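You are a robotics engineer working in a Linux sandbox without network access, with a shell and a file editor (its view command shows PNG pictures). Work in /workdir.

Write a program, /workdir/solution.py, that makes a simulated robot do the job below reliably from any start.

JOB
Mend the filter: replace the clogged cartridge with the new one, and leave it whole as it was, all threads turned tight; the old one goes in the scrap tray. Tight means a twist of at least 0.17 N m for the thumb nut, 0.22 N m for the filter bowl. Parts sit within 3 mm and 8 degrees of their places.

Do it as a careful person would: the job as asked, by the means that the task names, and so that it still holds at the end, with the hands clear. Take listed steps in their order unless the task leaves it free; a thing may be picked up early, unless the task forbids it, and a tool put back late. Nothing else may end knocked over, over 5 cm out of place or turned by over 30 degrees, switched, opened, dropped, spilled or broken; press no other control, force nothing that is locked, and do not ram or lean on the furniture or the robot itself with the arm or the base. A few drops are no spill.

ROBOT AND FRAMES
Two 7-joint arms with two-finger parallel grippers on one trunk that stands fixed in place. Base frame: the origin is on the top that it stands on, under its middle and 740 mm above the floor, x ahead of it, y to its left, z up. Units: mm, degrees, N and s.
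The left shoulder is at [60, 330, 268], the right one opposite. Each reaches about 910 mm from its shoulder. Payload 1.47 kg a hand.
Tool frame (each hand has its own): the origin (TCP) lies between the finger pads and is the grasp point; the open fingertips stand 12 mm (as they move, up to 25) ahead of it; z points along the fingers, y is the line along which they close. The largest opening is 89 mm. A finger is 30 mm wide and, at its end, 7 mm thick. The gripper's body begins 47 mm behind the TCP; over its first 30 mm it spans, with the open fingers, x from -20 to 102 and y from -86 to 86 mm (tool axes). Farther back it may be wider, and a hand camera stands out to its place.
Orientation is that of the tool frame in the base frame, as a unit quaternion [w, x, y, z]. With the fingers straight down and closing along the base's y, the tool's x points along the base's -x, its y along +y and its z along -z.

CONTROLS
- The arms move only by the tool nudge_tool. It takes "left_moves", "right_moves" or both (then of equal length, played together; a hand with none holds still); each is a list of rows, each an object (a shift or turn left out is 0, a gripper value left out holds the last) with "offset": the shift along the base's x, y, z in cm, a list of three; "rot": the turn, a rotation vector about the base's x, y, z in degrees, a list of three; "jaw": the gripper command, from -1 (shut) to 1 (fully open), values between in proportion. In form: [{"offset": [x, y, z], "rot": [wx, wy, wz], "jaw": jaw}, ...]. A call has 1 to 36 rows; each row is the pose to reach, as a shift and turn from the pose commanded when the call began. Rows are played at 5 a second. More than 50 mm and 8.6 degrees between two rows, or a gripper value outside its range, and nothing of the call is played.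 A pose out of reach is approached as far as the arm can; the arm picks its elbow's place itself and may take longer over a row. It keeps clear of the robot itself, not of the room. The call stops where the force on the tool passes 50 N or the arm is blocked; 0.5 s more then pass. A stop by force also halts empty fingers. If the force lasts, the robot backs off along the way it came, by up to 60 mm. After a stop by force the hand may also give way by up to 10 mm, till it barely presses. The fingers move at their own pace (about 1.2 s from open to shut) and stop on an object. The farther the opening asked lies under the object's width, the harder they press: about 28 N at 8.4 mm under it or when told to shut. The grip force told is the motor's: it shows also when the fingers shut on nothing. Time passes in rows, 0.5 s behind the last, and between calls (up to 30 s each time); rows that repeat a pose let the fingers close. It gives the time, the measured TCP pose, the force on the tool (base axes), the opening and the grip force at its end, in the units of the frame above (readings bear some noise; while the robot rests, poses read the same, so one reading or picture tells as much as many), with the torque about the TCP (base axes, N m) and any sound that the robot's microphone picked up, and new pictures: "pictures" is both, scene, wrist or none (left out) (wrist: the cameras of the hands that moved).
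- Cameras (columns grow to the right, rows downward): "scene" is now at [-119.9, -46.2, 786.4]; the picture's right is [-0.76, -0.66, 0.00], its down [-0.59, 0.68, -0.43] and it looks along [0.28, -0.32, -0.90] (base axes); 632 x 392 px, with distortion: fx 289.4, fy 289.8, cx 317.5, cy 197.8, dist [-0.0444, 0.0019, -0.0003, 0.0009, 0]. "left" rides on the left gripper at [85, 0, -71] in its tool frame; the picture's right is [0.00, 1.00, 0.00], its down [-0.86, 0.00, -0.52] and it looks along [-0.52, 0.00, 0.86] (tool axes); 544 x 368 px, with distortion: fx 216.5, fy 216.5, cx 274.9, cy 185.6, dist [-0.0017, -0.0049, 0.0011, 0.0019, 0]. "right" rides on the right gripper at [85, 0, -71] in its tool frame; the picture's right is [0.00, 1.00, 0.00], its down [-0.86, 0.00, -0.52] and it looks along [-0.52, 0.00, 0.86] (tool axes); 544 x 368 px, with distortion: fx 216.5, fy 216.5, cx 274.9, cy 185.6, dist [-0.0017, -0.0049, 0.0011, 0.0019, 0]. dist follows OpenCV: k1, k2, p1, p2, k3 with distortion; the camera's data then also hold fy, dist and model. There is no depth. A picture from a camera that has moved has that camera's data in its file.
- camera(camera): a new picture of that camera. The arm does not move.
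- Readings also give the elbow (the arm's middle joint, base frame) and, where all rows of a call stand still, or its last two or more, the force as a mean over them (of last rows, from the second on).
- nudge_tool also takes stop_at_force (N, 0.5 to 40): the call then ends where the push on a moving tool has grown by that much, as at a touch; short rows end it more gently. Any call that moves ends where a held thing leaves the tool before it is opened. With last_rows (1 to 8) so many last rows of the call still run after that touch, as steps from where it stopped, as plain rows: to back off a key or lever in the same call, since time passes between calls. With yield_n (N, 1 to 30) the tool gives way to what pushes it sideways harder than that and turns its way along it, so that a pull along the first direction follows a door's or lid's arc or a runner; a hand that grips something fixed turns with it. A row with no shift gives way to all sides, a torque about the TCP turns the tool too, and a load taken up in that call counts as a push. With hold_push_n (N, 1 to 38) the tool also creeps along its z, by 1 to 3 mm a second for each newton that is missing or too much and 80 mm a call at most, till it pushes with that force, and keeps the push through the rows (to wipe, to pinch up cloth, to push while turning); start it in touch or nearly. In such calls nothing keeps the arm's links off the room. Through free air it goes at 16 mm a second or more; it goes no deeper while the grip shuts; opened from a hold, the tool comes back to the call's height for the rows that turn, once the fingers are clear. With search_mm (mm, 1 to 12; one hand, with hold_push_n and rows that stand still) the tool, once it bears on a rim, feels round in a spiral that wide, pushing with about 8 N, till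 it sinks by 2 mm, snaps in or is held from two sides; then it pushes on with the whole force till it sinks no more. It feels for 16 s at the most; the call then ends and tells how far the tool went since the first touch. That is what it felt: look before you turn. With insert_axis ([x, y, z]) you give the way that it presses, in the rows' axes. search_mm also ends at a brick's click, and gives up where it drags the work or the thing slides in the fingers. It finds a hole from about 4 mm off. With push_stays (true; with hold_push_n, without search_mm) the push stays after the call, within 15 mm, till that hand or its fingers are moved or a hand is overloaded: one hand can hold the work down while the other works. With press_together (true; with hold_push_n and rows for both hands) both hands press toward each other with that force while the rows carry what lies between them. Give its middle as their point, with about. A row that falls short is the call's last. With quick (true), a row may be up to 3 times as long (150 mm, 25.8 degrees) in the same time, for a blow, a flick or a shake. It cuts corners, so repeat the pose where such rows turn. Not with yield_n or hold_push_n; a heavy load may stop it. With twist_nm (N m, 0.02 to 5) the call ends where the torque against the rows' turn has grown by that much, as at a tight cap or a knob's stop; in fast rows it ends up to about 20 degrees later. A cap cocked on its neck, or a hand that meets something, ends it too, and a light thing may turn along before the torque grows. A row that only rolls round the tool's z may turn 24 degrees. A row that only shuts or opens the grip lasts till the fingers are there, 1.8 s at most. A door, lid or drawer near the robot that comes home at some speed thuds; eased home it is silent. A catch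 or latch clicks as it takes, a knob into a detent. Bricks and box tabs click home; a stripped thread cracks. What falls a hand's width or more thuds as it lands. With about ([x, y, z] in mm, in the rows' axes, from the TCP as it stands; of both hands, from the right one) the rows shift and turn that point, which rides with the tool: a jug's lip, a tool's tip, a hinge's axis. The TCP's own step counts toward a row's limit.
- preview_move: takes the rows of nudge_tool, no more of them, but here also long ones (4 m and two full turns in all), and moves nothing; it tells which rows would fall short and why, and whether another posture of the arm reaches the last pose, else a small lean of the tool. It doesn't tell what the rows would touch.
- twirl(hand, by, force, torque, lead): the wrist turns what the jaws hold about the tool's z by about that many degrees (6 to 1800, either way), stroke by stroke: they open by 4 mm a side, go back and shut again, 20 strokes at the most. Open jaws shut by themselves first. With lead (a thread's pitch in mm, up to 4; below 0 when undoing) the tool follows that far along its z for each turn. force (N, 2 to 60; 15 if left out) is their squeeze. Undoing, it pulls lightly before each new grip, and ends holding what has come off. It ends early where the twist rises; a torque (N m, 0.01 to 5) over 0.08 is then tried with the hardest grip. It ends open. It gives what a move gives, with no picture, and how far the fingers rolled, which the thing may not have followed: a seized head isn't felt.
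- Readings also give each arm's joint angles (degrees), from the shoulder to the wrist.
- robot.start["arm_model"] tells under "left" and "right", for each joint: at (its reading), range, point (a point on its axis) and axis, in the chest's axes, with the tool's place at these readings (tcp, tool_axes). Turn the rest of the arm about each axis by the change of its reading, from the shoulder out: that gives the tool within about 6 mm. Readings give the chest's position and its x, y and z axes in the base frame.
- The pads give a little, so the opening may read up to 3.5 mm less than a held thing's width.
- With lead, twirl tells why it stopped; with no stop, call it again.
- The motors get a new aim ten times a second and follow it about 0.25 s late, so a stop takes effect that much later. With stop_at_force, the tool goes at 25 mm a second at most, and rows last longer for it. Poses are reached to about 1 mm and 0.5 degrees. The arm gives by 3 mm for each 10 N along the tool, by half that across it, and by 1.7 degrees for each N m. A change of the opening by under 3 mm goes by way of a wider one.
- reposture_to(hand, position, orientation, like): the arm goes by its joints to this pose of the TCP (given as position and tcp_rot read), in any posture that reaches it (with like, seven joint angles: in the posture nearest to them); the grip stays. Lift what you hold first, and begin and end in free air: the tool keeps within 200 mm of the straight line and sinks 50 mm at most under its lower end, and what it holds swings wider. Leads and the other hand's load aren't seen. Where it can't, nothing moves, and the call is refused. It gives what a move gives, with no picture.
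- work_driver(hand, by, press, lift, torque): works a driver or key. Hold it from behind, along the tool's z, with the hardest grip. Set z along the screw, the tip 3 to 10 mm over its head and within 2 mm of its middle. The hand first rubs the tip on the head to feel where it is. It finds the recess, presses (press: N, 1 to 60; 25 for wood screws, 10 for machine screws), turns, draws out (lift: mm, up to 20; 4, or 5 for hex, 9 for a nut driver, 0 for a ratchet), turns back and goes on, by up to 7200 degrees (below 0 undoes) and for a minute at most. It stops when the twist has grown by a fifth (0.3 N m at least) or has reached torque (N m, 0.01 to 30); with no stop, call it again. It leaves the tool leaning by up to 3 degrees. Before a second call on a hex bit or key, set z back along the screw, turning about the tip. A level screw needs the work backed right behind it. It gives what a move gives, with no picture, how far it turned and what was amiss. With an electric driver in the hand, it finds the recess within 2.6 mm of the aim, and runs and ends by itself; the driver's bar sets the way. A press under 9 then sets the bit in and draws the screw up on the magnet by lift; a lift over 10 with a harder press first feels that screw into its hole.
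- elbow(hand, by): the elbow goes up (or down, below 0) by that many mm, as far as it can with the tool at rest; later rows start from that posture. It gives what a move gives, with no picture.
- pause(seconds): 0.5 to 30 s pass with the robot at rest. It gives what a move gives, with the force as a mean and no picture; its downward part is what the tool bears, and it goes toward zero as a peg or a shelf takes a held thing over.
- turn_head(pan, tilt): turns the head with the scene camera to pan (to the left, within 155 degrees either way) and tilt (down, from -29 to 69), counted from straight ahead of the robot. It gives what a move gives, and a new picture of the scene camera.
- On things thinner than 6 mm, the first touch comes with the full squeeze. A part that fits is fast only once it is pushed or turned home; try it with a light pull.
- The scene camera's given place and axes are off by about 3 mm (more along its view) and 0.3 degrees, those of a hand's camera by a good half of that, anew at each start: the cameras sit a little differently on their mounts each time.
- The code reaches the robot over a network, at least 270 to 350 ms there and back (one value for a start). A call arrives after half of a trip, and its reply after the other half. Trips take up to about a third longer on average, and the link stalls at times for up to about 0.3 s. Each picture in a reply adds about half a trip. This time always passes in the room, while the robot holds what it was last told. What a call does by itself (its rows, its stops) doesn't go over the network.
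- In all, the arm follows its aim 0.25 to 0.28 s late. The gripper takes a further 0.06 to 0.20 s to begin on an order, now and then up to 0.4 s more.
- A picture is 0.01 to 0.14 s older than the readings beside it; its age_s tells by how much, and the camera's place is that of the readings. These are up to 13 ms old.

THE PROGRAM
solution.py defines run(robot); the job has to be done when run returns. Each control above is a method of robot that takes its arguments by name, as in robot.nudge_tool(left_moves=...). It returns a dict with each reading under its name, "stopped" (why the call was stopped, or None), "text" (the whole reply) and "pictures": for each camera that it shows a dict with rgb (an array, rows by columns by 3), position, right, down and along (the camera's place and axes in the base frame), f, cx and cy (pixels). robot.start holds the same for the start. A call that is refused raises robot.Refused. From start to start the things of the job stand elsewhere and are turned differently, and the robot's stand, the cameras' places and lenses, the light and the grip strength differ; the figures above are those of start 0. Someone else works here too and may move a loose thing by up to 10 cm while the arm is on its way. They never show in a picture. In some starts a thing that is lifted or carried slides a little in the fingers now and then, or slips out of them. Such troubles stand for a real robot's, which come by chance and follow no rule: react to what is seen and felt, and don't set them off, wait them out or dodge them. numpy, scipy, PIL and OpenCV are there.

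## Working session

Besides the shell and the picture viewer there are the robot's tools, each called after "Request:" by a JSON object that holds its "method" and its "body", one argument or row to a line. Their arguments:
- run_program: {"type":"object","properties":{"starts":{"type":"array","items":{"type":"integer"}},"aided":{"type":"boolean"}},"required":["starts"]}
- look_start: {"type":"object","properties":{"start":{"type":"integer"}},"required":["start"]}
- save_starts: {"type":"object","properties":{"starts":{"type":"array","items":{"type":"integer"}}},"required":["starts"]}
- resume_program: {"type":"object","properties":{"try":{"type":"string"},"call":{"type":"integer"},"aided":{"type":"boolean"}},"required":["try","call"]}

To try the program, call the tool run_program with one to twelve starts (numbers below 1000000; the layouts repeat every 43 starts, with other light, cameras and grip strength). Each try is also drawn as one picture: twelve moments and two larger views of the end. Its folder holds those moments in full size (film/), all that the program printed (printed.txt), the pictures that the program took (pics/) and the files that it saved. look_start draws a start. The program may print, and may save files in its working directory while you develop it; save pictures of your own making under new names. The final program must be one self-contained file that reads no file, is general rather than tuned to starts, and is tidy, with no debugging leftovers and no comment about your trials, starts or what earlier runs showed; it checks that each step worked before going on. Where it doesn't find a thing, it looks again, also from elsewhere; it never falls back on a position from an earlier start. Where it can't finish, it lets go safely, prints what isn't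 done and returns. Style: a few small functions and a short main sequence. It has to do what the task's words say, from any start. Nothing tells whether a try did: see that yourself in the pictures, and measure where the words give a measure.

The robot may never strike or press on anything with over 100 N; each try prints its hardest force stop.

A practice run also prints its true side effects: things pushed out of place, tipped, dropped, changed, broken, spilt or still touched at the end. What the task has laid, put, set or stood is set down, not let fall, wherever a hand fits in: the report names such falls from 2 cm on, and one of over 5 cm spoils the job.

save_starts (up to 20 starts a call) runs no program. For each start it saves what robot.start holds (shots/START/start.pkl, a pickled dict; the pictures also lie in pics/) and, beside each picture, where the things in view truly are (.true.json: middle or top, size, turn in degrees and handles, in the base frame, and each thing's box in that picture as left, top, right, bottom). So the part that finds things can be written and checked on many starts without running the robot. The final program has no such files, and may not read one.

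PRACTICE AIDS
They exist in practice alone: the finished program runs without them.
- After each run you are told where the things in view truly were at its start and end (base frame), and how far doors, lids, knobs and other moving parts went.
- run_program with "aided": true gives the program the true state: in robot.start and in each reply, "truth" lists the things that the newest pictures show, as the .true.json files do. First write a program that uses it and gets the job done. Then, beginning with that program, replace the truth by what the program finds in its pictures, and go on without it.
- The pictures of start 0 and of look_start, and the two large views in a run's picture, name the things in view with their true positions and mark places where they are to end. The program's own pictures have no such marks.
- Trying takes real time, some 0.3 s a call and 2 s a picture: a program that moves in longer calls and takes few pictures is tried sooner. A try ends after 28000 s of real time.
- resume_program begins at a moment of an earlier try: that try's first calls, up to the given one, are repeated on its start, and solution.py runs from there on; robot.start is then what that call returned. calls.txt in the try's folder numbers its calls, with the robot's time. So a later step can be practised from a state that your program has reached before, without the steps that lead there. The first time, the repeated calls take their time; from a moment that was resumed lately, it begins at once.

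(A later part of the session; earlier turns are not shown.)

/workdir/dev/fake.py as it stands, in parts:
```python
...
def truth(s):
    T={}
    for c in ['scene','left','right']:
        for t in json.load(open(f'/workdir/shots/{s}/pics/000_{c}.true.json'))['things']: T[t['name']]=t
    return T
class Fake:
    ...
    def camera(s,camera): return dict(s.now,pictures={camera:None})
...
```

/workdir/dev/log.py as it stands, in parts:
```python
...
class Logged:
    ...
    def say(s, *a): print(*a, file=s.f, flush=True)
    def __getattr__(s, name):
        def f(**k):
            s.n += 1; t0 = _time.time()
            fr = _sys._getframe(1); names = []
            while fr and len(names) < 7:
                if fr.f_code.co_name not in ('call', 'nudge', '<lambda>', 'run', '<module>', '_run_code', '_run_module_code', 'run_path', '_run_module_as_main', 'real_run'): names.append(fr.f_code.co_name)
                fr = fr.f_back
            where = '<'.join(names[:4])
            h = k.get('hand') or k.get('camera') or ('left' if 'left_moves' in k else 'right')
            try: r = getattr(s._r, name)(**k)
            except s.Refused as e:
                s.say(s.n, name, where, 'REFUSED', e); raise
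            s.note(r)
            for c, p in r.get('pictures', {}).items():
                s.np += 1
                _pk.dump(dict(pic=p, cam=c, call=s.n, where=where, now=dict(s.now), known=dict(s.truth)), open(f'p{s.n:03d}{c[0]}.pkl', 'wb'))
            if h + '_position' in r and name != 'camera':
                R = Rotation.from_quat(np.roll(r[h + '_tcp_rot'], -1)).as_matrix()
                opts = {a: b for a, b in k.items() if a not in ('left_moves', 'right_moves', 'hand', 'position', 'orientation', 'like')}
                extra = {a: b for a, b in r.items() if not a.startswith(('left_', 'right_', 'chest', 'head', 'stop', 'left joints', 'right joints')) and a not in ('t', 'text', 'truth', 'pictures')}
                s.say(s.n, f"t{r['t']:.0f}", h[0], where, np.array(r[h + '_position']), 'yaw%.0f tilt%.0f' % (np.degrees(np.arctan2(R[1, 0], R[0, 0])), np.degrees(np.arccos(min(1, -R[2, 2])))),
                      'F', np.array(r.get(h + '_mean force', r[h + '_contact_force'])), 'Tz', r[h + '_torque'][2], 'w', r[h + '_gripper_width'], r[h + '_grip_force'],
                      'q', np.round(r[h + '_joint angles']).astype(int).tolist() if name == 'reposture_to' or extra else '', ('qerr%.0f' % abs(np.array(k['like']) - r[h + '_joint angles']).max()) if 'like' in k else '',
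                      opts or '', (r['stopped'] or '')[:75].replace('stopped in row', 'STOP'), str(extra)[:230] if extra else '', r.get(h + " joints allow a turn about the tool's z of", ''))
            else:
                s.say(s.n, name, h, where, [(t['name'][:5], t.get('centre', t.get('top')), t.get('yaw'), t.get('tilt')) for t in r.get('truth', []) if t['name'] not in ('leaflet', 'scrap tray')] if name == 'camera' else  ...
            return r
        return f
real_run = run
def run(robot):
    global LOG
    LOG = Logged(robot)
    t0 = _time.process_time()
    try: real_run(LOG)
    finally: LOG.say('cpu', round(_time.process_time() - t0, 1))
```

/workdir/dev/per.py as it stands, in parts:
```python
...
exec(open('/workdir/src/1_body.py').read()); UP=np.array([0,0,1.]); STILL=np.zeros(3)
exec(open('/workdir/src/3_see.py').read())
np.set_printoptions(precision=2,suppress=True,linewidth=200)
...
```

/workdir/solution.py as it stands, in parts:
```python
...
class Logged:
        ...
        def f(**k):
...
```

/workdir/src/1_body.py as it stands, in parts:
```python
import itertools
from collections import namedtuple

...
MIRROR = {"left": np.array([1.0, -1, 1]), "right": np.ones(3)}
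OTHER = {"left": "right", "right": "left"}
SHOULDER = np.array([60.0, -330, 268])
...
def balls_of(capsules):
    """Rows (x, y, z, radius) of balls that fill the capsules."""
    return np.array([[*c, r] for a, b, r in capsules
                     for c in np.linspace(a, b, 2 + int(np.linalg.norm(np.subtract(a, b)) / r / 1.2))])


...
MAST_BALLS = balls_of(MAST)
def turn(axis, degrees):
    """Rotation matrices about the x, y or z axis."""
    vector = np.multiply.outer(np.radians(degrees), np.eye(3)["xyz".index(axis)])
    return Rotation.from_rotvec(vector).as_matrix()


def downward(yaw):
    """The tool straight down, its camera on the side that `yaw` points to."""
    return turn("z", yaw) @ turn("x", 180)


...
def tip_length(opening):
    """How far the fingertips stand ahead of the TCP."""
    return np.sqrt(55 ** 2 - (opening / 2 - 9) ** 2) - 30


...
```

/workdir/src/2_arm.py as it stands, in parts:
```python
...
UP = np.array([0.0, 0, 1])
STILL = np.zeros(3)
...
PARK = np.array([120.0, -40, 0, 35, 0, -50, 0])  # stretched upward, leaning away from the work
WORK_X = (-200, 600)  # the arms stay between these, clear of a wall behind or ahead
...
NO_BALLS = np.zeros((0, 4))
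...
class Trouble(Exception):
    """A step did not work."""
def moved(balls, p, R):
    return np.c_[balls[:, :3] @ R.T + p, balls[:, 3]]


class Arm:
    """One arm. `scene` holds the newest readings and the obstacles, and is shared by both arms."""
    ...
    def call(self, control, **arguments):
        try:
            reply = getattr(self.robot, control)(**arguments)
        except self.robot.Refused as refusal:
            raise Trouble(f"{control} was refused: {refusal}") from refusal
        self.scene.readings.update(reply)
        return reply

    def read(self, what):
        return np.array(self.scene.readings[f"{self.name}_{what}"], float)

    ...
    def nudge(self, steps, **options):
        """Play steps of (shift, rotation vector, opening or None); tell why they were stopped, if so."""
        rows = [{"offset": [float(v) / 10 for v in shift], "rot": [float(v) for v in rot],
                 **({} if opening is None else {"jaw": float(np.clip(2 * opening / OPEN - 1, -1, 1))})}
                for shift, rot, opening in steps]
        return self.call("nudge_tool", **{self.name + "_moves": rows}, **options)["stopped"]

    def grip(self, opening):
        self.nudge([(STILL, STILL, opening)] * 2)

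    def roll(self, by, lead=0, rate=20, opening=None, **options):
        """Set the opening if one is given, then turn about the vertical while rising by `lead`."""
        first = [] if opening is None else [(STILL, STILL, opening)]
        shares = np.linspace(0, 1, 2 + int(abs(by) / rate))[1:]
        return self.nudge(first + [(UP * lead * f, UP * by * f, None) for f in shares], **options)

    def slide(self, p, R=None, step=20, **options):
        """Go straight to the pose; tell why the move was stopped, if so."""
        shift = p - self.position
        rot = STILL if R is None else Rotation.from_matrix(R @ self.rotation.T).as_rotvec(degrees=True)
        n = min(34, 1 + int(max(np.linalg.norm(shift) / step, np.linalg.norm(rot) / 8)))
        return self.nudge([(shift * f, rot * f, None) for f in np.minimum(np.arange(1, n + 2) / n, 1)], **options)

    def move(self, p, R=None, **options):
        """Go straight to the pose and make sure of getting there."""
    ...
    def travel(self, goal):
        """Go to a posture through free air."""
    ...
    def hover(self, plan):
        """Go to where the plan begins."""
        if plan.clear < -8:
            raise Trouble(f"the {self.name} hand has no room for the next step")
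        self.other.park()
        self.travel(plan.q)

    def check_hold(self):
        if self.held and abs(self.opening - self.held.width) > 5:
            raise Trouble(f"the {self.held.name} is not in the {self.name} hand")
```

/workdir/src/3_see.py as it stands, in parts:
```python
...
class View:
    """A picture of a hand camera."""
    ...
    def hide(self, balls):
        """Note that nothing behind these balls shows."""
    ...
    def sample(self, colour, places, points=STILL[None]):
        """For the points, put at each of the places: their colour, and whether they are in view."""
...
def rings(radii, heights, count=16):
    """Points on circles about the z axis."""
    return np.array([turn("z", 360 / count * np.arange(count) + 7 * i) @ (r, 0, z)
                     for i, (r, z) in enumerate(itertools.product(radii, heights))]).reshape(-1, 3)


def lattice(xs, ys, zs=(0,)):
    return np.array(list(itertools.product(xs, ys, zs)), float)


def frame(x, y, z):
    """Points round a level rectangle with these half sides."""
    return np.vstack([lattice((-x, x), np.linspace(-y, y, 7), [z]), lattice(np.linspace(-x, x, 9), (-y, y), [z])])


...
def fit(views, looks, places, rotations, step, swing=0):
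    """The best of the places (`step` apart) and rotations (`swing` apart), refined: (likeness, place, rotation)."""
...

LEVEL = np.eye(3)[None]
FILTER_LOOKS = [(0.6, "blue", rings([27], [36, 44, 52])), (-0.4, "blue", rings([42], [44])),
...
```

```bash
cd /workdir && python3 - <<'EOF'
s=open('src/3_see.py').read()
s=s[:s.index('LEVEL = np.eye')].rstrip()+'\n'
open('src/3_see.py','w').write(s)
EOF
cat > src/4_things.py <<'EOF'


# ---------------------------------------------------------------- the things
# Each thing's frame has its origin in the middle of its foot. Its looks are a list of (weight, colour, points).
LEVEL = np.eye(3)


@dataclass(frozen=True, eq=False)
class Part:
    name: str
    width: float
    height: float
    seat: float  # the height of its foot in the whole filter
    reach: float  # how far below its top the fingertips go
    looks: list
    pitch: float = 0
    turns: float = 0
    twists: tuple = ()  # N m to tighten it with: the aim, then less in case that the fingers slip

    @property
    def balls(self):
        r = self.width / 2
        return balls_of([(UP * min(r / 2, self.height / 2), UP * max(self.height - r / 2, self.height / 2), 1.1 * r)])

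    @property
    def hold(self):
        """The height of the TCP over its foot when it is held from straight above."""
        return self.height - self.reach + tip_length(self.width)


def solid(colour, width, height):
    """The looks of a cylinder of one colour."""
    r, ends = width / 2, (1, height - 1)
    return [(1, colour, rings([r - 1], ends, 24)), (-1, colour, rings([r + 4], (-2, height + 2), 24))]


BOWL = Part("filter bowl", 57, 118, 50, 44, [(1.5, "blue", rings([28], [2, 5, 8], 24)),
                                             (-1.5, "blue", rings([19, 36], [4], 24))], 3, 3, (0.42, 0.3))
NUT = Part("thumb nut", 25, 13, 143, 11, solid("black", 25, 13), 1, 6, (0.28, 0.22))
PLATE = Part("seal plate", 37, 11, 132, 9, solid("red", 37, 11))
OLD = Part("clogged cartridge", 40, 70, 62, 32, solid("brown", 40, 70))
NEW = Part("new cartridge", 40, 70, 62, 32, [(1, "white", rings([11, 18], [70])), (-0.4, "white", rings([3], [70], 6)),
                                             (-0.6, "white", rings([24], [70])), (-0.5, "green", rings([17], [8, 30, 55]))])

Fixture = namedtuple("Fixture", "name looks balls")
FILTER = Fixture("filter", [(0.6, "blue", rings([27], [36, 44, 52])), (-0.4, "blue", rings([42], [44])),
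                            (0.6, "red", rings([15, 17], [135, 142])), (-0.5, "red", rings([27], [137])),
                            (-0.3, "green", rings([20], [20, 80, 110]))],
                 balls_of([((0, 0, 15), (0, 0, 45), 33), ((0, -62, 20), (0, 62, 20), 16), ((0, 0, 60), (0, 0, 152), 6)]))
TRAY = Fixture("scrap tray", [(1, "yellow", np.vstack([frame(50, 65, 4), frame(56, 71, 37)])),
                              (-1, "yellow", frame(70, 85, 38))],
               np.vstack([np.c_[frame(57, 72, z), np.full(32, 9)] for z in (12, 31)]))
CARD_POINTS = np.vstack([lattice(np.linspace(-190, 190, 11), [y], [z]) for y, z in (
    (-78, 12), (-56, 50), (-34, 88), (-11, 126), (11, 164), (33, 202), (52, 243), (0, 5), (75, 10), (70, 70), (62, 150))])
CARD = Fixture("leaflet", [(0.5, "cream", CARD_POINTS[::2]), (-1, "green", CARD_POINTS[::2]),
                           (0.7, "green", frame(232, 118, 0))], np.c_[CARD_POINTS, np.full(len(CARD_POINTS), 30)])
EOF
cat > src/5_job.py <<'EOF'


# ---------------------------------------------------------------- knowing where things are
RISE = 135  # the hand and what it holds travel this high, over everything that is loose
TABLE = lattice(np.arange(-350, 651, 10), np.arange(-750, 751, 10))
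TILTS = (-40, -20, 0, 20, 40)


class Scene:
    """The newest readings, both arms, and the pose of each thing that stands on the table or in the filter."""

    def __init__(self, robot):
        self.readings = dict(robot.start)
        self.arms = {hand: Arm(robot, hand, self) for hand in OTHER}
        self.things, self.obstacles = {}, {}
        self.floor = 285  # nothing on the table is higher
        self.free = self.worker = None

    axis = property(lambda self: self.place(FILTER))

    def place(self, thing):
        return self.things[thing.name][1]

    def put(self, thing, place, R=LEVEL):
        self.things[thing.name] = thing, place, R
        self.obstacles[thing.name] = moved(thing.balls, place, R)

    def forget(self, thing):
        self.things.pop(thing.name, None)
        self.obstacles.pop(thing.name, None)

    def in_filter(self, part):
        return part.name in self.things and self.place(part)[2] > 40

    def view(self, arm):
        picture = arm.call("camera", camera=arm.name)["pictures"][arm.name]
        fixed = [self.obstacles[name] for name in (FILTER.name, CARD.name) if name in self.obstacles]
        return View(picture, np.vstack([MAST_BALLS, arm.balls(), arm.other.balls(), *fixed]))


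def overviews(scene, x):
    """Four pictures of the table from high up."""
    views = []
    for y in (400, 130):
        for arm in sorted(scene.arms.values(), key=lambda arm: -abs(arm.position[1])):
            arm.travel(arm.plan([(np.array([x, -y, 450]) * MIRROR[arm.name], downward(0))]).q)
            views.append(scene.view(arm))
    return views


def survey(scene):
    """Find the free table, the leaflet, the filter, the tray and the new cartridge."""
    views = overviews(scene, 360)
    green = np.max([view.sample("green", TABLE)[0] for view in views], axis=0).reshape(101, 151) > 0.7
    green = cv2.morphologyEx(np.uint8(green), cv2.MORPH_OPEN, np.ones((3, 3)))
    scene.free = 10 * cv2.distanceTransform(np.pad(green, 1), cv2.DIST_L2, 5)[1:-1, 1:-1].ravel()
    on_table = TABLE[(TABLE[:, 1] > TABLE[scene.free > 30, 1].min()) & (TABLE[:, 1] < TABLE[scene.free > 30, 1].max())]
    score, place, R = fit(views, CARD.looks, on_table[(on_table % 30 == 0).all(axis=1)],
                          turn("z", np.r_[45:136:15, 225:316:15]), 30, 15)
    LOG.seen(CARD, score, place, R)
    if score > 0.4:
        scene.put(CARD, place, R)
        for view in views:
            view.hide(scene.obstacles[CARD.name])
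    for thing in (FILTER, TRAY, NEW):
        score, place, R = fit(views, thing.looks, on_table, [LEVEL], 10)
        scene.put(thing, LOG.seen(thing, score, place, R)[0])
    for part in (OLD, PLATE, NUT, BOWL):
        scene.put(part, scene.axis + UP * part.seat)
    scene.floor = RISE
    plans = [arm.plan(grasps(NUT, scene.axis + UP * NUT.seat), 32, 45, 39, on_filter(scene)) for arm in scene.arms.values()]
    scene.worker = max(plans, key=lambda plan: plan.worth).arm


def look_at(scene, arm, thing):
    """Note where the thing is now; tell how far that is from where it was believed to be."""
    _, before, R = scene.things[thing.name]
    view = scene.view(arm)
    score, place, R = fit([view], thing.looks, before + 5 * lattice(range(-24, 25), range(-24, 25)), [R], 5)
    place, R = LOG.seen(thing, score, place, R)
    scene.put(thing, place, R)
    return np.linalg.norm(place - before)


# ---------------------------------------------------------------- picking and setting down
def grasps(part, place, R=LEVEL, tilts=(0,)):
    """Tool poses that hold the part."""
    tools = [R @ downward(yaw) @ turn("y", tilt) for yaw in range(0, 360, 20) for tilt in tilts]
    tips = place + R[:, 2] * (part.height - part.reach)
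    return [(tips - tip_length(part.width) * tool[:, 2], tool) for tool in tools if abs(tool[2, 1]) < 0.1]


def on_filter(scene):
    return [FILTER.name] + [part.name for part in (OLD, NEW, PLATE, NUT, BOWL) if scene.in_filter(part)]


def take_hold(scene, arm, part):
    """Note that the hand holds the part."""
    _, place, R = scene.things[part.name]
    arm.held, arm.load = part, moved(moved(part.balls, place - arm.position, R), STILL, arm.rotation.T)
    scene.forget(part)
    arm.check_hold()


def let_go(scene, arm, place):
    part = arm.held
    arm.grip(part.width + 16)
    arm.held, arm.load = None, NO_BALLS
    scene.put(part, place)


def grasp_plan(scene, arm, part, tilts):
    _, place, R = scene.things[part.name]
    for sweep in (45, 0) if tilts == (0,) and arm is scene.worker else (0,):
        plan = arm.plan(grasps(part, place, R, tilts), RISE, sweep, part.width + 20, [part.name])
        if plan.clear > 8:
            break
    return plan


def pick(scene, part, plan):
    """Lift the part if it is where it is believed to be; tell whether it was. Two crossed grips centre it."""
    arm, before = plan.arm, scene.place(part)
    arm.grip(part.width + 20)
    arm.hover(plan)
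    if look_at(scene, arm, part) > 12:
        return False
    p = plan.p + scene.place(part) - before
    arm.move(p + UP * RISE, plan.R)
    arm.move(p, plan.R, step=5, stop_at_force=5)
    if plan.sweep:
        arm.roll(-45)
        arm.grip(0)
        arm.roll(90, opening=part.width + 14)
        arm.move(p, turn("z", 45) @ plan.R)
    arm.grip(0)
    take_hold(scene, arm, part)
    arm.move(p + UP * RISE)
    LOG.peek(arm)
    return True


def tilt_of(arm):
    return np.degrees(np.arctan2(arm.rotation[2, 0], -arm.rotation[2, 2]))


def free_spot(scene, arm, part, tilt, taker):
    """A plan to stand the part on the table, away from its edges and from all else, where `taker` can get it."""
    spots, free = TABLE[scene.free >= 40], scene.free[scene.free >= 40]
    tall = np.vstack([MAST_BALLS, *scene.obstacles.values(), *(each.balls(PARK)[:6] for each in scene.arms.values())])
    tall = tall[tall[:, 2] < 400]
    room = (np.linalg.norm(spots[:, None, :2] - tall[:, :2], axis=2) - tall[:, 3]).min(axis=1)
    merit = np.minimum(free, 80) + 2 * np.minimum(room, 110) - 0.1 * np.linalg.norm(spots - scene.axis, axis=1)
    for user in {arm, taker}:
        span = np.linalg.norm(spots - SHOULDER * MIRROR[user.name] * [1, 1, 0], axis=1)
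        merit -= 2 * np.maximum(abs(span - 450) - 190, 0)
    merit[(room < part.width / 2 + 20) | (spots[:, 0] < WORK_X[0] + 60) | (spots[:, 0] > WORK_X[1] - 60)] = -np.inf
    best = (-np.inf, None, None)
    for _ in range(12):
        spot = spots[merit.argmax()]
        plan = arm.plan(grasps(part, spot, tilts=[tilt]), RISE, 0, part.width + 16)
        clear = min(plan.clear, taker.plan(grasps(part, spot), RISE, 45 * (taker is scene.worker), part.width + 20).clear)
        best = max(best, (clear, plan, spot), key=lambda entry: entry[0])
        merit[np.linalg.norm(spots - spot, axis=1) < 45] = -np.inf
        if clear > 12 or merit.max() == -np.inf:
            break
    LOG.say('spot', part.name, best[2], round(best[0]), _)
    if best[1] is None:
        raise Trouble(f"there is no free spot for the {part.name}")
    return best[1:]


def lower(scene, arm, p, place):
    """Bring the held part down from above till it stands, let go, and rise."""
    arm.move(p + UP * 14, step=5, stop_at_force=5)
    if not arm.slide(p - UP * 12, step=0.9, stop_at_force=3):
        raise Trouble(f"the {arm.held.name} met no ground")
    LOG.peek(arm)
    let_go(scene, arm, place)
    arm.move(arm.position + UP * RISE)


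def set_aside(scene, arm, tilt=0, taker=None):
    """Stand the held part on a free spot of the table."""
    part = arm.held
    plan, spot = free_spot(scene, arm, part, tilt, taker or scene.worker)
    arm.hover(plan)
    arm.move(plan.p + UP * RISE, plan.R)
    LOG.peek(arm)
    lower(scene, arm, plan.p, spot)
    look_at(scene, arm, part)


def fetch(scene, arm, part):
    """Get the part into this hand, held from straight above; if need be it is first moved to a better spot."""
    for _ in range(6):
        plan = grasp_plan(scene, arm, part, (0,))
        LOG.say('fetch', part.name, arm.name, round(plan.clear, 1), plan.sweep)
        if plan.clear > 4:
            if pick(scene, part, plan):
                return
            continue
        plan = max((grasp_plan(scene, each, part, TILTS) for each in scene.arms.values()), key=lambda plan: plan.worth)
        LOG.say('  other', plan.arm.name, round(plan.clear, 1), plan.R)
        if pick(scene, part, plan):
            set_aside(scene, plan.arm, tilt_of(plan.arm), arm)
    raise Trouble(f"the {part.name} could not be picked up")


# ---------------------------------------------------------------- work on the filter
OVER_ROD = 175  # a part's foot clears the filter's rod at this height


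def over_filter(scene, part):
    """Bring the working hand over the filter, where it has the most room to turn the part."""
    arm, poses = scene.worker, grasps(part, scene.axis + UP * part.seat)
    for sweep in (75, 60, 45, 30) if part.pitch else (0,):
        plan = arm.plan(poses, OVER_ROD - part.seat, sweep, part.width + 14, on_filter(scene))
        if plan.clear > 1:
            break
    LOG.say('over', part.name, arm.name, sweep, round(plan.clear, 1))
    arm.hover(plan)
    return plan


def to_axis(scene, plan, z, side=0, **options):
    """Move the hand onto the filter's axis, rolled by `side` from the middle of its sweep."""
    arm, R = plan.arm, turn("z", side) @ plan.R
    by = Rotation.from_matrix(R @ arm.rotation.T).as_rotvec(degrees=True)[2]
    if abs(by) > 10:
        arm.roll(by)
    arm.move(scene.axis + UP * z, R, **options)


def feel_axis(scene, plan):
    """Fingers that shut on the bowl draw the hand onto the filter's axis, along the line on which they close."""
    arm, axis = plan.arm, scene.axis
    for side in (1, -1, 1, -1):
        to_axis(scene, plan, plan.p[2], side * min(plan.sweep, 45))
        arm.grip(0)
        if abs(arm.opening - BOWL.width) > 4:
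            raise Trouble("the fingers do not find the bowl")
        across = arm.rotation[:, 1] * [1, 1, 0]
        axis += across * ((arm.position - axis) @ across)
        LOG.say('axis', axis)
        arm.grip(BOWL.width + 14)


def held_fast(arm):
    """Pull lightly: does a thread hold the part?"""
    return bool(arm.slide(arm.position + UP * 9, step=2, stop_at_force=8))


def unscrew(scene, part, plan):
    """Undo the part in strokes till it comes up with the hand."""
    arm, stroke = plan.arm, 2 * plan.sweep
    lead = part.pitch * stroke / 360
    for k in range(int((part.turns + 3) * 360 / stroke)):
        to_axis(scene, plan, part.seat + part.hold + min(k * lead, part.pitch * part.turns), -plan.sweep)
        stopped = arm.roll(stroke, lead + 0.5, opening=0)
        if stopped or abs(arm.opening - part.width) > 4:
            raise Trouble(f"the {part.name} does not turn ({stopped or 'the fingers missed it'})")
        if not held_fast(arm):
            return
        arm.roll(-stroke, opening=part.width + 14)
    raise Trouble(f"the {part.name} does not come off")


def take_off(scene, part):
    """Take the part off the filter and lift it clear of the rod."""
    arm = scene.worker
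    arm.grip(part.width + (24 if part is BOWL else 14))
    plan = over_filter(scene, part)
    if part is BOWL:
        to_axis(scene, plan, 225, step=5, stop_at_force=5)
        look_at(scene, arm, FILTER)
    to_axis(scene, plan, OVER_ROD + part.hold if part is not BOWL else 200)
    to_axis(scene, plan, plan.p[2], step=5, stop_at_force=5)
    if part is BOWL:
        feel_axis(scene, plan)
    if part.pitch:
        unscrew(scene, part, plan)
    else:
        arm.grip(0)
    scene.put(part, arm.position - UP * part.hold)
    take_hold(scene, arm, part)
    arm.move(scene.axis + UP * (OVER_ROD + part.hold), step=5, stop_at_force=15)
    LOG.peek(arm)


def lower_onto(scene, part, plan):
    """Lower the held part onto its seat, or onto the start of its thread, feeling for the way where it bears early."""
    arm, z = plan.arm, part.seat + part.pitch * part.turns + part.hold
    to_axis(scene, plan, OVER_ROD + part.hold, plan.sweep)
    LOG.peek(arm)
    for _ in range(4):
        aim = arm.position * [1, 1, 0] + UP * z
        if part in (BOWL, NEW) and arm.position[2] > z + 20 and arm.slide(aim + UP * 18, step=4, stop_at_force=3):
            pass
        else:
            arm.slide(aim - UP * 8, step=1, stop_at_force=3)
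        arm.check_hold()
        LOG.peek(arm)
        if arm.position[2] < z + 1.5:
            return
        before = arm.position[2]
        arm.nudge([(STILL, STILL, None)] * 4, hold_push_n=8, search_mm=6)
        LOG.peek(arm)
        if arm.position[2] < z + 1.5 or (arm.position[2] > before - 1 and arm.position[2] < z + 5):
            return
    raise Trouble(f"the {part.name} does not go onto the filter")


def start_thread(scene, part, plan):
    """Turn the held part about the filter's axis under a light push; its thread must then hold it."""
    arm = plan.arm
    arm.roll(-2 * plan.sweep, rate=8, hold_push_n=4, twist_nm=0.15, about=((scene.axis - arm.position) * [1, 1, 0]).tolist())
    LOG.peek(arm)
    if not held_fast(arm):
        raise Trouble(f"the thread of the {part.name} did not take")


def tighten(scene, part, plan):
    """Screw the part down in strokes, then turn it slowly till the twist is there."""
    arm, stroke = plan.arm, 2 * plan.sweep
    lead, lift = part.pitch * stroke / 360, part.pitch * part.turns

    def turned_up_to(twist, by, lead, rate):
        arm.grip(part.width + 14)
        to_axis(scene, plan, part.seat + part.hold + lift, plan.sweep)
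        arm.grip(0)
        if abs(arm.opening - part.width) > 4:
            raise Trouble(f"the fingers missed the {part.name}")
        return "torque" in (arm.roll(-by, -lead, rate, twist_nm=twist) or "")

    for _ in range(int((part.turns + 2) * 360 / stroke)):
        lift = max(lift - lead, 0)
        if turned_up_to(0.09, stroke, lead, 18) and any(turned_up_to(twist, 60, 0, 2) for twist in part.twists):
            LOG.peek(arm)
            return arm.grip(part.width + 14)
    raise Trouble(f"the {part.name} does not get tight")


def top_of_filter(scene, plan, expected):
    """Feel with the fingertips, on both sides of the rod, how high the filter now stands."""
    arm, opening = plan.arm, 12
    to_axis(scene, plan, max(expected, 157) + 12 + tip_length(opening), step=5, stop_at_force=8)
    arm.grip(opening)
    arm.slide(scene.axis + UP * (expected - 8 + tip_length(opening)), step=1.5, stop_at_force=3)
    top = arm.position[2] - tip_length(opening)
    LOG.say('top', round(top, 1), expected)
    to_axis(scene, plan, OVER_ROD + 35)
    return top


def put_on(scene, part):
    """Put the held part in its place in the filter."""
    arm = scene.worker
    plan = over_filter(scene, part)
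    lower_onto(scene, part, plan)
    if part.pitch:
        start_thread(scene, part, plan)
    let_go(scene, arm, scene.axis + UP * part.seat)
    if part.pitch:
        tighten(scene, part, plan)
    expected = part.seat + part.height
    if abs(top_of_filter(scene, plan, expected) - expected) > 2.5:
        LOG.say('NOT SEATED')
    LOG.peek(arm)


def tray_plan(scene, arm):
    """A plan to stand the old cartridge in the tray, and the place there."""
    _, place, R = scene.things[TRAY.name]
    plans = [(arm.plan(grasps(OLD, spot), RISE, 0, OLD.width + 16, [TRAY.name]), spot)
             for spot in place + lattice((-18, 0, 18), (-32, 0, 32), [4])[::2] @ R.T]
    return max(plans, key=lambda entry: entry[0].worth - 0.3 * np.linalg.norm(entry[1] - place))


def scrap(scene):
    """Stand the old cartridge in the tray."""
    arm = scene.worker
    if tray_plan(scene, arm)[0].clear < 8:
        set_aside(scene, arm, taker=arm.other)
        arm = arm.other
        fetch(scene, arm, OLD)
    for _ in range(3):
        plan, spot = tray_plan(scene, arm)
        before = scene.place(TRAY)
        arm.hover(plan)
        if look_at(scene, arm, TRAY) < 15:
            shift = scene.place(TRAY) - before
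            arm.move(plan.p + shift + UP * RISE, plan.R)
            lower(scene, arm, plan.p + shift, spot + shift)
            look_at(scene, arm, OLD)
            return


def run(robot):
    scene = Scene(robot)
    survey(scene)
    for part in (BOWL, NUT, PLATE):
        take_off(scene, part)
        set_aside(scene, scene.worker)
    take_off(scene, OLD)
    scrap(scene)
    for part in (NEW, PLATE, NUT, BOWL):
        fetch(scene, scene.worker, part)
        put_on(scene, part)
EOF
sed -i 's/^from collections import namedtuple$/from collections import namedtuple\nfrom dataclasses import dataclass/' src/1_body.py
python3 - <<'EOF'
s=open('/workdir/dev/log.py').read()
s=s.replace('''    def __getattr__(s, name):''','''    def seen(s, thing, score, place, R):
        name = 'filter bowl' if thing.name == 'filter' else thing.name
        t = s.truth.get(name)
        if t is None:
            s.say('seen', thing.name, '%.2f' % score, place, 'no truth'); return place, R
        true = np.array(t.get('centre', t.get('top'))) * [1, 1, 0] + [0, 0, place[2]]
        err = place - true
        s.say('seen', thing.name, '%.2f' % score, place, 'err', err[:2], 'tilt', t.get('tilt'), 'BAD' * int(np.linalg.norm(err) > 10))
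        return (true if np.linalg.norm(err) > 10 else place), R
    def peek(s, arm):
        s.camera(camera=arm.name)
        t = s.truth.get(arm.held.name) if arm.held else None
        if t: s.say('   in hand', t['name'], (np.array(t['centre']) - arm.position) @ arm.rotation - [0, 0, arm.held.hold - arm.held.height / 2], 'tilt', t['tilt'])
    def __getattr__(s, name):''')
s=s.replace('''    try: real_run(LOG)
''','''    try: real_run(LOG); LOG.say('END')
    except Exception as e:
        import traceback; LOG.say('CRASH', traceback.format_exc()); print('CRASH', repr(e)[:200])
''')
s=s.replace('''[(t['name'][:5], t.get('centre', t.get('top')), t.get('yaw'), t.get('tilt')) for t in r.get('truth', []) if t['name'] not in ('leaflet', 'scrap tray')] if name == 'camera' else r['text'][:300])''','''s.changes() if name == 'camera' else r['text'][:300])''')
s=s.replace('''    def peek(s, arm):''','''    def changes(s):
        now = {n: '%s(%d,%d,%d y%d t%d)' % (n[:5], *t.get('centre', t.get('top')), t.get('yaw', 0), t.get('tilt', 0)) for n, t in s.truth.items()}
        out = ' '.join(v for n, v in now.items() if s.__dict__.get('last', {}).get(n) != v); s.last = now
        return out
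    def peek(s, arm):''')
open('/workdir/dev/log.py','w').write(s)
EOF
cat > dev/build.sh <<'EOF'
cd /workdir; cat src/1_body.py src/2_arm.py src/3_see.py src/4_things.py src/5_job.py dev/log.py > solution.py; python3 -c "exec(open('solution.py').read())"
EOF
sh dev/build.sh
```

```text
(no output)
```

```bash
cd /workdir && cat > dev/ft2.py <<'EOF'
"""Offline run of solution.py with a kinematic fake and stubbed sight: checks planning and typos."""
import sys,time,os; sys.path.insert(0,'/workdir/dev')
from fake import *
G={}; exec(open('/workdir/solution.py').read(),G); globals().update({k:G[k] for k in ('TABLE','FILTER','TRAY','NEW','OLD','PLATE','NUT','BOWL','CARD','UP','turn','cv2')})
class F2(Fake):
    def nudge_tool(s,left_moves=None,right_moves=None,**k):
        h='left' if left_moves else 'right'; rows=left_moves or right_moves
        prev=np.zeros(6)
        for r in rows:
            cur=np.r_[np.array(r['offset'])*10,r['rot']]; d=cur-prev; prev=cur
            assert np.linalg.norm(d[:3])<=50 and np.linalg.norm(d[3:])<=(24 if np.linalg.norm(d[3:5])<1e-6 else 8.6),d
        names=[];fr=sys._getframe(1);part=None
        while fr:
            names.append(fr.f_code.co_name); part=part or fr.f_locals.get('part'); fr=fr.f_back
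        stop=None
        if 'held_fast' in names:
            s.k=getattr(s,'k',0)+1
            if 'start_thread' in names or s.k%3: return dict(s.now,stopped='force',pictures={})
        elif 'twist_nm' in k and 'hold_push_n' not in k:
            s.j=getattr(s,'j',0)+1
            if k['twist_nm']>.1 or s.j%3==0: return dict(s.now,stopped='the torque grew',pictures={})
        elif k.get('stop_at_force')==3 and 'move' not in names:
            back=12 if 'lower' in names else 8
            if 'lower_onto' not in names or len(rows)>24 or np.linalg.norm(np.diff([r['offset'] for r in rows[:2]],axis=0))<.2:
                rows=[dict(rows[-1],offset=list(np.array(rows[-1]['offset'])+[0,0,back/10]))]; stop='force'
        r=super().nudge_tool(**{h+'_moves':rows})
        if s.now[h+'_gripper_width']<1 and part: s.now[h+'_gripper_width']=part.width-.5
        if s.now[h+'_gripper_width']<1 and 'feel_axis' in names: s.now[h+'_gripper_width']=56.5
        return dict(s.now,stopped=stop,pictures={})
class V:
    def sample(s,c,P):
        T=S; F=np.array(T['filter bowl']['centre']); sg=np.sign(T['filter bowl']['yaw'])
        g=((P[:,0]-F[0])*sg<200)&((P[:,0]-F[0])*sg>-500)&(P[:,1]*np.sign(F[1])>-430)&(P[:,0]>-200)
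        g&=(abs(P-F)[:,:2]>[45,85]).any(1)
        for b in ((0,0),(60,330),(60,-330)): g&=np.linalg.norm(P[:,:2]-b,axis=1)>65
        return g[:,None]*1.,None
    def hide(s,b): pass
class L:
    def say(s,*a):
        if a[0] in ('spot','fetch','  other','over'): print('  ',*a[:3 if a[0]=='  other' else 9],end=';')
    def peek(s,a): pass
    def seen(s,t,sc,p,R): return p,R
def fit(views,looks,places,rots,step,swing=0):
    if len(views)==1: return 1,places[len(places)//2],rots[0]
    F=np.array(S['filter bowl']['centre'])*[1,1,0]
    if looks is CARD.looks: return (1,np.array(S['leaflet']['centre'])*[1,1,0],turn('z',S['leaflet']['yaw'])) if 'leaflet' in S else (0,None,None)
    return 1,(F if looks is FILTER.looks else F+[0,-330*np.sign(S['filter bowl']['yaw']),0] if looks is TRAY.looks else np.array(S['new cartridge']['centre'])*[1,1,0]),np.eye(3)
G['LOG']=L(); G['fit']=fit; G['Scene'].view=lambda s,a:V()
for s in map(int,sys.argv[1:]):
    r=F2(s,G); S=truth(s); t=time.time()
    try: G['real_run'](r)
    except G['Trouble'] as e:
        import traceback; print('TROUBLE',e,[f.name for f in traceback.extract_tb(e.__traceback__)])
    print('\n',s,'calls',r.n,'cpu',round(time.time()-t,1),flush=True)
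EOF
(OMP_NUM_THREADS=1 python3 dev/ft2.py 0 3 12 > /tmp/a.txt 2>&1 & OMP_NUM_THREADS=1 python3 dev/ft2.py 8 15 7 > /tmp/b.txt 2>&1; wait); cat /tmp/a.txt /tmp/b.txt
```

```text
   over filter bowl left 75 26.7;   spot filter bowl [-120. -270.    0.] 20 0;   over thumb nut left 75 28.4;   spot thumb nut [ 130. -110.    0.] 28 0;   over seal plate left 0 43.3;   spot seal plate [-120.  140.    0.] 23 0;   over clogged cartridge left 0 38.1;   spot clogged cartridge [-140. -130.    0.] 15 0;   fetch clogged cartridge right 14.7 0;   fetch new cartridge left 18.7 0;   over new cartridge left 0 38.8;   fetch seal plate left 23.0 45;   over seal plate left 0 43.3;   fetch thumb nut left 28.4 45;   over thumb nut left 75 28.4;   fetch filter bowl left 20.4 45;   over filter bowl left 75 26.7;
 0 calls 304 cpu 56.9
   over filter bowl right 75 25.2;   spot filter bowl [230. 230.   0.] 23 0;   over thumb nut right 75 22.8;   spot thumb nut [360. 170.   0.] 17 0;   over seal plate right 0 38.7;   spot seal plate [-40. 200.   0.] 25 0;   over clogged cartridge right 0 39.8;   spot clogged cartridge [490. 140.   0.] 28 0;   fetch clogged cartridge left 58.8 0;   fetch new cartridge right 2.8 0;     other left 16.9;   spot new cartridge [490. 140.   0.] 28 0;   fetch new cartridge right 29.0 45;   over new cartridge right 0 39.8;   fetch seal plate right 28.4 45;   over seal plate right 0 40.7;   fetch thumb nut right 24.4 45;   over thumb nut right 75 22.8;   fetch filter bowl right 55.3 45;   over filter bowl right 75 25.2;
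 3 calls 284 cpu 53.4
   over filter bowl left 75 2.3;   spot filter bowl [  20. -160.    0.] 23 0;   over thumb nut left 60 1.4;   spot thumb nut [ -90. -250.    0.] 16 0;   over seal plate left 0 19.2;   spot seal plate [ 280. -160.    0.] 25 0;   over clogged cartridge left 0 19.4;   spot clogged cartridge [170.  80.   0.] 28 0;   fetch clogged cartridge right 49.2 0;   fetch new cartridge left 52.3 45;   over new cartridge left 0 19.4;   fetch seal plate left 41.6 45;   over seal plate left 0 19.7;   fetch thumb nut left 16.2 45;   over thumb nut left 60 1.4;   fetch filter bowl left 27.8 45;   over filter bowl left 75 2.3;
 12 calls 262 cpu 38.0
   over filter bowl right 75 35.6;   spot filter bowl [  0. 180.   0.] 22 0;   over thumb nut right 75 33.2;   spot thumb nut [270.  80.   0.] 33 0;   over seal plate right 0 49.3;   spot seal plate [280. 240.   0.] 25 0;   over clogged cartridge right 0 46.9;   fetch new cartridge right -inf 0;     other right 40.7;   spot new cartridge [-130.  240.    0.] 19 1;   fetch new cartridge right 18.7 45;   over new cartridge right 0 46.9;   fetch seal plate right 43.7 45;   over seal plate right 0 49.3;   fetch thumb nut right 42.6 45;   over thumb nut right 75 33.2;   fetch filter bowl right 22.1 45;   over filter bowl right 75 35.6;
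 8 calls 255 cpu 38.3
   over filter bowl left 75 35.6;   spot filter bowl [270. -70.   0.] 23 0;   over thumb nut left 75 33.2;   spot thumb nut [410. -50.   0.] 33 0;   over seal plate left 0 46.9;   spot seal plate [330.  60.   0.] 25 0;   over clogged cartridge left 0 45.7;   fetch new cartridge left -inf 0;     other right 59.5;   spot new cartridge [530. -80.   0.] 19 0;   fetch new cartridge left 18.7 45;   over new cartridge left 0 46.9;   fetch seal plate left 39.7 45;   over seal plate left 0 49.8;   fetch thumb nut left 34.5 45;   over thumb nut left 75 33.2;   fetch filter bowl left 49.2 45;   over filter bowl left 75 35.6;
 15 calls 269 cpu 46.5
   over filter bowl right 75 25.2;   spot filter bowl [230. 230.   0.] 23 0;   over thumb nut right 75 22.8;   spot thumb nut [330. 130.   0.] 15 0;   over seal plate right 0 38.7;   spot seal plate [-40. 200.   0.] 25 0;   over clogged cartridge right 0 39.8;   spot clogged cartridge [450. 170.   0.] 28 0;   fetch clogged cartridge left 62.0 0;   fetch new cartridge right -1.9 0;     other left 15.8;   spot new cartridge [450. 170.   0.] 28 0;   fetch new cartridge right 64.9 45;   over new cartridge right 0 39.8;   fetch seal plate right 28.4 45;   over seal plate right 0 40.7;   fetch thumb nut right 22.6 45;   over thumb nut right 75 22.8;   fetch filter bowl right 55.3 45;   over filter bowl right 75 25.2;
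 7 calls 285 cpu 55.2
```

Request:
{"method": "run_program", "body": {
  "starts": [1,3,5,7,8,12,14,15,19,20,24,27],
  "aided": true
}}

```text
start 1: the program ran to its end; ended at 465 s after 203 calls; force stops 0; side effects: wf old is still touched; picture: runs/016_start1/film.png
truly, at the start (base frame, mm): new cartridge middle [235.0, 207.0, 35.0], turned 140.0 degrees; seal plate middle [150.0, 180.0, 137.0], turned 90.0 degrees; thumb nut middle [150.0, 180.0, 149.0], turned 90.0 degrees; filter bowl middle [150.0, 180.0, 109.0], turned 90.0 degrees; clogged cartridge middle [150.0, 180.0, 97.0], turned 90.0 degrees; scrap tray top [150.0, -150.0, 4.0], turned 90.0 degrees
truly, at the end (base frame, mm): new cartridge middle [235.0, 207.0, 35.0], turned 140.0 degrees; seal plate middle [-120.0, -139.0, 6.0], turned 150.0 degrees; thumb nut middle [9.0, 161.0, 7.0], turned -135.0 degrees; filter bowl middle [280.0, 78.0, 59.0], turned -164.0 degrees; clogged cartridge middle [65.0, 283.0, 508.0], turned 43.0 degrees; scrap tray top [150.0, -150.0, 4.0], turned 90.0 degrees
CRASH Trouble('reposture_to was refused: it found no way there; nothing moved')

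start 3: the program ran to its end; ended at 1123 s after 508 calls; force stops 0; side effects: none; picture: runs/016_start3/film.png
truly, at the start (base frame, mm): new cartridge middle [121.0, 7.0, 35.0], turned -127.0 degrees; seal plate middle [100.0, 170.0, 137.0], turned -90.0 degrees; thumb nut middle [100.0, 170.0, 149.0], turned -90.0 degrees; filter bowl middle [100.0, 170.0, 109.0], turned -90.0 degrees; clogged cartridge middle [100.0, 170.0, 97.0], turned -90.0 degrees; scrap tray top [100.0, 500.0, 4.0], turned -90.0 degrees; leaflet middle [360.0, -172.0, 133.0], turned -81.0 degrees; scrap tray middle [100.0, 500.0, 20.0], turned -90.0 degrees
truly, at the end (base frame, mm): new cartridge middle [100.0, 170.0, 97.0], turned -11.0 degrees; seal plate middle [100.0, 171.0, 137.0], turned -95.0 degrees; thumb nut middle [100.0, 170.0, 149.0], turned -115.0 degrees; filter bowl middle [100.0, 170.0, 109.0], turned 26.0 degrees; clogged cartridge middle [99.0, 498.0, 39.0], turned 111.0 degrees; scrap tray top [100.0, 500.0, 4.0], turned -90.0 degrees; scrap tray middle [100.0, 500.0, 20.0], turned -90.0 degrees; leaflet middle [360.0, -172.0, 133.0], turned -81.0 degrees

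start 5: the program ran to its end; ended at 555 s after 243 calls; force stops 0; side effects: none; picture: runs/016_start5/film.png
truly, at the start (base frame, mm): new cartridge middle [416.0, -52.0, 35.0], turned 163.0 degrees; seal plate middle [350.0, -220.0, 137.0], turned 90.0 degrees; thumb nut middle [350.0, -220.0, 149.0], turned 90.0 degrees; filter bowl middle [350.0, -220.0, 109.0], turned 90.0 degrees; clogged cartridge middle [350.0, -220.0, 97.0], turned 90.0 degrees; scrap tray top [350.0, -550.0, 4.0], turned 90.0 degrees; leaflet middle [186.0, -9.0, 133.0], turned 88.0 degrees; scrap tray middle [350.0, -550.0, 20.0], turned 90.0 degrees
truly, at the end (base frame, mm): new cartridge middle [417.0, -53.0, 35.0], turned 160.0 degrees; seal plate middle [350.0, 311.0, 6.0], turned 151.0 degrees; thumb nut middle [441.0, 219.0, 7.0], turned -121.0 degrees; filter bowl middle [420.0, 79.0, 59.0], turned -104.0 degrees; clogged cartridge middle [352.0, -550.0, 39.0], turned 51.0 degrees; scrap tray top [350.0, -550.0, 4.0], turned 90.0 degrees; leaflet middle [186.0, -9.0, 133.0], turned 88.0 degrees
CRASH Trouble('the left hand stopped 1 mm short (stopped in row 8 (left hand): the held thing left the tool; the commanded pose is now the measured one)')

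start 7: the program ran to its end; ended at 479 s after 225 calls; force stops 0; side effects: wf old is still touched; picture: runs/016_start7/film.png
truly, at the start (base frame, mm): new cartridge middle [61.0, -75.0, 35.0], turned 86.0 degrees; seal plate middle [100.0, 170.0, 137.0], turned -90.0 degrees; thumb nut middle [100.0, 170.0, 149.0], turned -90.0 degrees; filter bowl middle [100.0, 170.0, 109.0], turned -90.0 degrees; clogged cartridge middle [100.0, 170.0, 97.0], turned -90.0 degrees; scrap tray top [100.0, 500.0, 4.0], turned -90.0 degrees; leaflet middle [336.0, -206.0, 133.0], turned -80.0 degrees
truly, at the end (base frame, mm): new cartridge middle [61.0, -75.0, 35.0], turned 86.0 degrees; seal plate middle [-40.0, 171.0, 6.0], turned -33.0 degrees; thumb nut middle [370.0, 160.0, 7.0], turned -10.0 degrees; filter bowl middle [240.0, 220.0, 59.0], turned 16.0 degrees; clogged cartridge middle [321.0, -64.0, 371.0], turned -17.0 degrees; scrap tray top [100.0, 500.0, 4.0], turned -90.0 degrees; leaflet middle [336.0, -206.0, 133.0], turned -80.0 degrees
CRASH Trouble('reposture_to was refused: it found no way there; nothing moved')

start 8: the program ran to its end; ended at 442 s after 192 calls; force stops 0; side effects: wf old is still touched; picture: runs/016_start8/film.png
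truly, at the start (base frame, mm): new cartridge middle [210.0, 358.0, 35.0], turned -82.0 degrees; thumb nut middle [150.0, 180.0, 149.0], turned 90.0 degrees; filter bowl middle [150.0, 180.0, 109.0], turned 90.0 degrees; clogged cartridge middle [150.0, 180.0, 97.0], turned 90.0 degrees; scrap tray top [150.0, -150.0, 4.0], turned 90.0 degrees; scrap tray middle [150.0, -150.0, 20.0], turned 90.0 degrees
truly, at the end (base frame, mm): new cartridge middle [210.0, 358.0, 35.0], turned -82.0 degrees; seal plate middle [-120.0, -141.0, 6.0], turned 150.0 degrees; thumb nut middle [280.0, 251.0, 7.0], turned 164.0 degrees; filter bowl middle [280.0, 109.0, 59.0], turned -165.0 degrees; clogged cartridge middle [64.0, 284.0, 506.0], turned 43.0 degrees; scrap tray top [150.0, -150.0, 4.0], turned 90.0 degrees
CRASH Trouble('reposture_to was refused: it found no way there; nothing moved')

start 12: the program ran to its end; ended at 59 s after 29 calls; force stops 0; side effects: none; picture: runs/016_start12/film.png
truly, at the start (base frame, mm): new cartridge middle [207.0, -50.0, 35.0], turned -54.0 degrees; seal plate middle [150.0, -220.0, 137.0], turned 90.0 degrees; thumb nut middle [150.0, -220.0, 149.0], turned 90.0 degrees; filter bowl middle [150.0, -220.0, 109.0], turned 90.0 degrees; clogged cartridge middle [150.0, -220.0, 97.0], turned 90.0 degrees; scrap tray top [150.0, -550.0, 4.0], turned 90.0 degrees; scrap tray middle [150.0, -550.0, 20.0], turned 90.0 degrees
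truly, at the end (base frame, mm): new cartridge middle [207.0, -50.0, 35.0], turned -54.0 degrees; seal plate middle [150.0, -220.0, 137.0], turned 90.0 degrees; thumb nut middle [150.0, -220.0, 149.0], turned 90.0 degrees; filter bowl middle [150.0, -220.0, 109.0], turned 90.0 degrees; clogged cartridge middle [150.0, -220.0, 97.0], turned 90.0 degrees; scrap tray top [150.0, -550.0, 4.0], turned 90.0 degrees; scrap tray middle [150.0, -550.0, 20.0], turned 90.0 degrees
CRASH Trouble('the left hand stopped 3 mm short (out of reach)')

start 14: the program ran to its end; ended at 49 s after 23 calls; force stops 0; side effects: none; picture: runs/016_start14/film.png
truly, at the start (base frame, mm): new cartridge middle [127.0, -7.0, 35.0], turned 57.0 degrees; seal plate middle [150.0, 220.0, 137.0], turned -90.0 degrees; thumb nut middle [150.0, 220.0, 149.0], turned -90.0 degrees; filter bowl middle [150.0, 220.0, 109.0], turned -90.0 degrees; clogged cartridge middle [150.0, 220.0, 97.0], turned -90.0 degrees; leaflet middle [416.0, -133.0, 133.0], turned -96.0 degrees; scrap tray middle [150.0, 550.0, 20.0], turned -90.0 degrees
truly, at the end (base frame, mm): new cartridge middle [127.0, -7.0, 35.0], turned 57.0 degrees; seal plate middle [150.0, 220.0, 137.0], turned -90.0 degrees; thumb nut middle [150.0, 220.0, 149.0], turned -90.0 degrees; filter bowl middle [150.0, 220.0, 109.0], turned -90.0 degrees; clogged cartridge middle [150.0, 220.0, 97.0], turned -90.0 degrees; scrap tray top [150.0, 550.0, 4.0], turned -90.0 degrees; scrap tray middle [150.0, 550.0, 20.0], turned -90.0 degrees; leaflet middle [416.0, -133.0, 133.0], turned -96.0 degrees
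CRASH Trouble('the right hand stopped 1 mm short (out of reach)')

start 15: the program ran to its end; ended at 428 s after 199 calls; force stops 0; side effects: wf old is still touched; picture: runs/016_start15/film.png
truly, at the start (base frame, mm): new cartridge middle [224.0, -450.0, 35.0], turned -77.0 degrees; seal plate middle [150.0, -180.0, 137.0], turned -90.0 degrees; thumb nut middle [150.0, -180.0, 149.0], turned -90.0 degrees; filter bowl middle [150.0, -180.0, 109.0], turned -90.0 degrees; clogged cartridge middle [150.0, -180.0, 97.0], turned -90.0 degrees; scrap tray top [150.0, 150.0, 4.0], turned -90.0 degrees; leaflet middle [398.0, -390.0, 133.0], turned -79.0 degrees
truly, at the end (base frame, mm): new cartridge middle [224.0, -450.0, 35.0], turned -77.0 degrees; seal plate middle [330.0, 69.0, 6.0], turned -9.0 degrees; thumb nut middle [410.0, -30.0, 7.0], turned 24.0 degrees; filter bowl middle [270.0, -60.0, 59.0], turned 15.0 degrees; clogged cartridge middle [61.0, -284.0, 502.0], turned -44.0 degrees; scrap tray top [150.0, 150.0, 4.0], turned -90.0 degrees
CRASH Trouble('reposture_to was refused: it found no way there; nothing moved')

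start 19: the program ran to its end; ended at 441 s after 196 calls; force stops 0; side effects: wf old is still touched; picture: runs/016_start19/film.png
truly, at the start (base frame, mm): new cartridge middle [220.0, -330.0, 35.0], turned -151.0 degrees; seal plate middle [150.0, -180.0, 137.0], turned -90.0 degrees; thumb nut middle [150.0, -180.0, 149.0], turned -90.0 degrees; filter bowl middle [150.0, -180.0, 109.0], turned -90.0 degrees; clogged cartridge middle [150.0, -180.0, 97.0], turned -90.0 degrees; leaflet middle [429.0, -394.0, 133.0], turned -93.0 degrees; scrap tray middle [150.0, 150.0, 20.0], turned -90.0 degrees
truly, at the end (base frame, mm): new cartridge middle [220.0, -330.0, 35.0], turned -151.0 degrees; thumb nut middle [421.0, -60.0, 7.0], turned 25.0 degrees; filter bowl middle [279.0, -70.0, 59.0], turned 15.0 degrees; clogged cartridge middle [69.0, -283.0, 508.0], turned -47.0 degrees; scrap tray top [150.0, 150.0, 4.0], turned -90.0 degrees
CRASH Trouble('reposture_to was refused: it found no way there; nothing moved')

start 20: the program ran to its end; ended at 437 s after 198 calls; force stops 0; side effects: wf old is still touched; picture: runs/016_start20/film.png
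truly, at the start (base frame, mm): new cartridge middle [71.0, -102.0, 35.0], turned 161.0 degrees; filter bowl middle [150.0, -180.0, 109.0], turned -90.0 degrees; clogged cartridge middle [150.0, -180.0, 97.0], turned -90.0 degrees; leaflet middle [410.0, -365.0, 133.0], turned -102.0 degrees; scrap tray middle [150.0, 150.0, 20.0], turned -90.0 degrees
truly, at the end (base frame, mm): new cartridge middle [71.0, -102.0, 35.0], turned 161.0 degrees; filter bowl middle [269.0, -50.0, 59.0], turned 15.0 degrees; clogged cartridge middle [67.0, -283.0, 509.0], turned -43.0 degrees; scrap tray top [150.0, 150.0, 4.0], turned -90.0 degrees
CRASH Trouble('reposture_to was refused: it found no way there; nothing moved')

start 24: the program ran to its end; ended at 420 s after 189 calls; force stops 0; side effects: none; picture: runs/016_start24/film.png
truly, at the start (base frame, mm): new cartridge middle [126.0, 69.0, 35.0], turned -173.0 degrees; seal plate middle [200.0, -220.0, 137.0], turned 90.0 degrees; thumb nut middle [200.0, -220.0, 149.0], turned 90.0 degrees; filter bowl middle [200.0, -220.0, 109.0], turned 90.0 degrees; clogged cartridge middle [200.0, -220.0, 97.0], turned 90.0 degrees; scrap tray middle [200.0, -550.0, 20.0], turned 90.0 degrees
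truly, at the end (base frame, mm): new cartridge middle [126.0, 69.0, 35.0], turned -173.0 degrees; seal plate middle [250.0, -40.0, 6.0], turned 89.0 degrees; thumb nut middle [331.0, -139.0, 7.0], turned -174.0 degrees; clogged cartridge middle [334.0, 151.0, 20.0], turned 138.0 degrees; scrap tray top [200.0, -550.0, 4.0], turned 90.0 degrees
CRASH Trouble('the clogged cartridge is not in the left hand')

start 27: the program ran to its end; ended at 118 s after 59 calls; force stops 0; side effects: none; picture: runs/016_start27/film.png
truly, at the start (base frame, mm): new cartridge middle [48.0, 91.0, 35.0], turned -1.0 degrees; seal plate middle [0.0, -170.0, 137.0], turned 90.0 degrees; thumb nut middle [0.0, -170.0, 149.0], turned 90.0 degrees; filter bowl middle [0.0, -170.0, 109.0], turned 90.0 degrees; clogged cartridge middle [0.0, -170.0, 97.0], turned 90.0 degrees; scrap tray top [0.0, -500.0, 4.0], turned 90.0 degrees
truly, at the end (base frame, mm): new cartridge middle [48.0, 91.0, 35.0], turned -1.0 degrees; seal plate middle [0.0, -170.0, 137.0], turned 90.0 degrees; thumb nut middle [0.0, -170.0, 149.0], turned 90.0 degrees; filter bowl middle [0.0, -170.0, 114.0], turned -30.0 degrees; clogged cartridge middle [0.0, -170.0, 97.0], turned 90.0 degrees; scrap tray top [0.0, -500.0, 4.0], turned 90.0 degrees; leaflet middle [-193.0, 100.0, 133.0], turned 100.0 degrees; scrap tray middle [0.0, -500.0, 20.0], turned 90.0 degrees
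CRASH Trouble('the left hand stopped 1 mm short (out of reach)')
```

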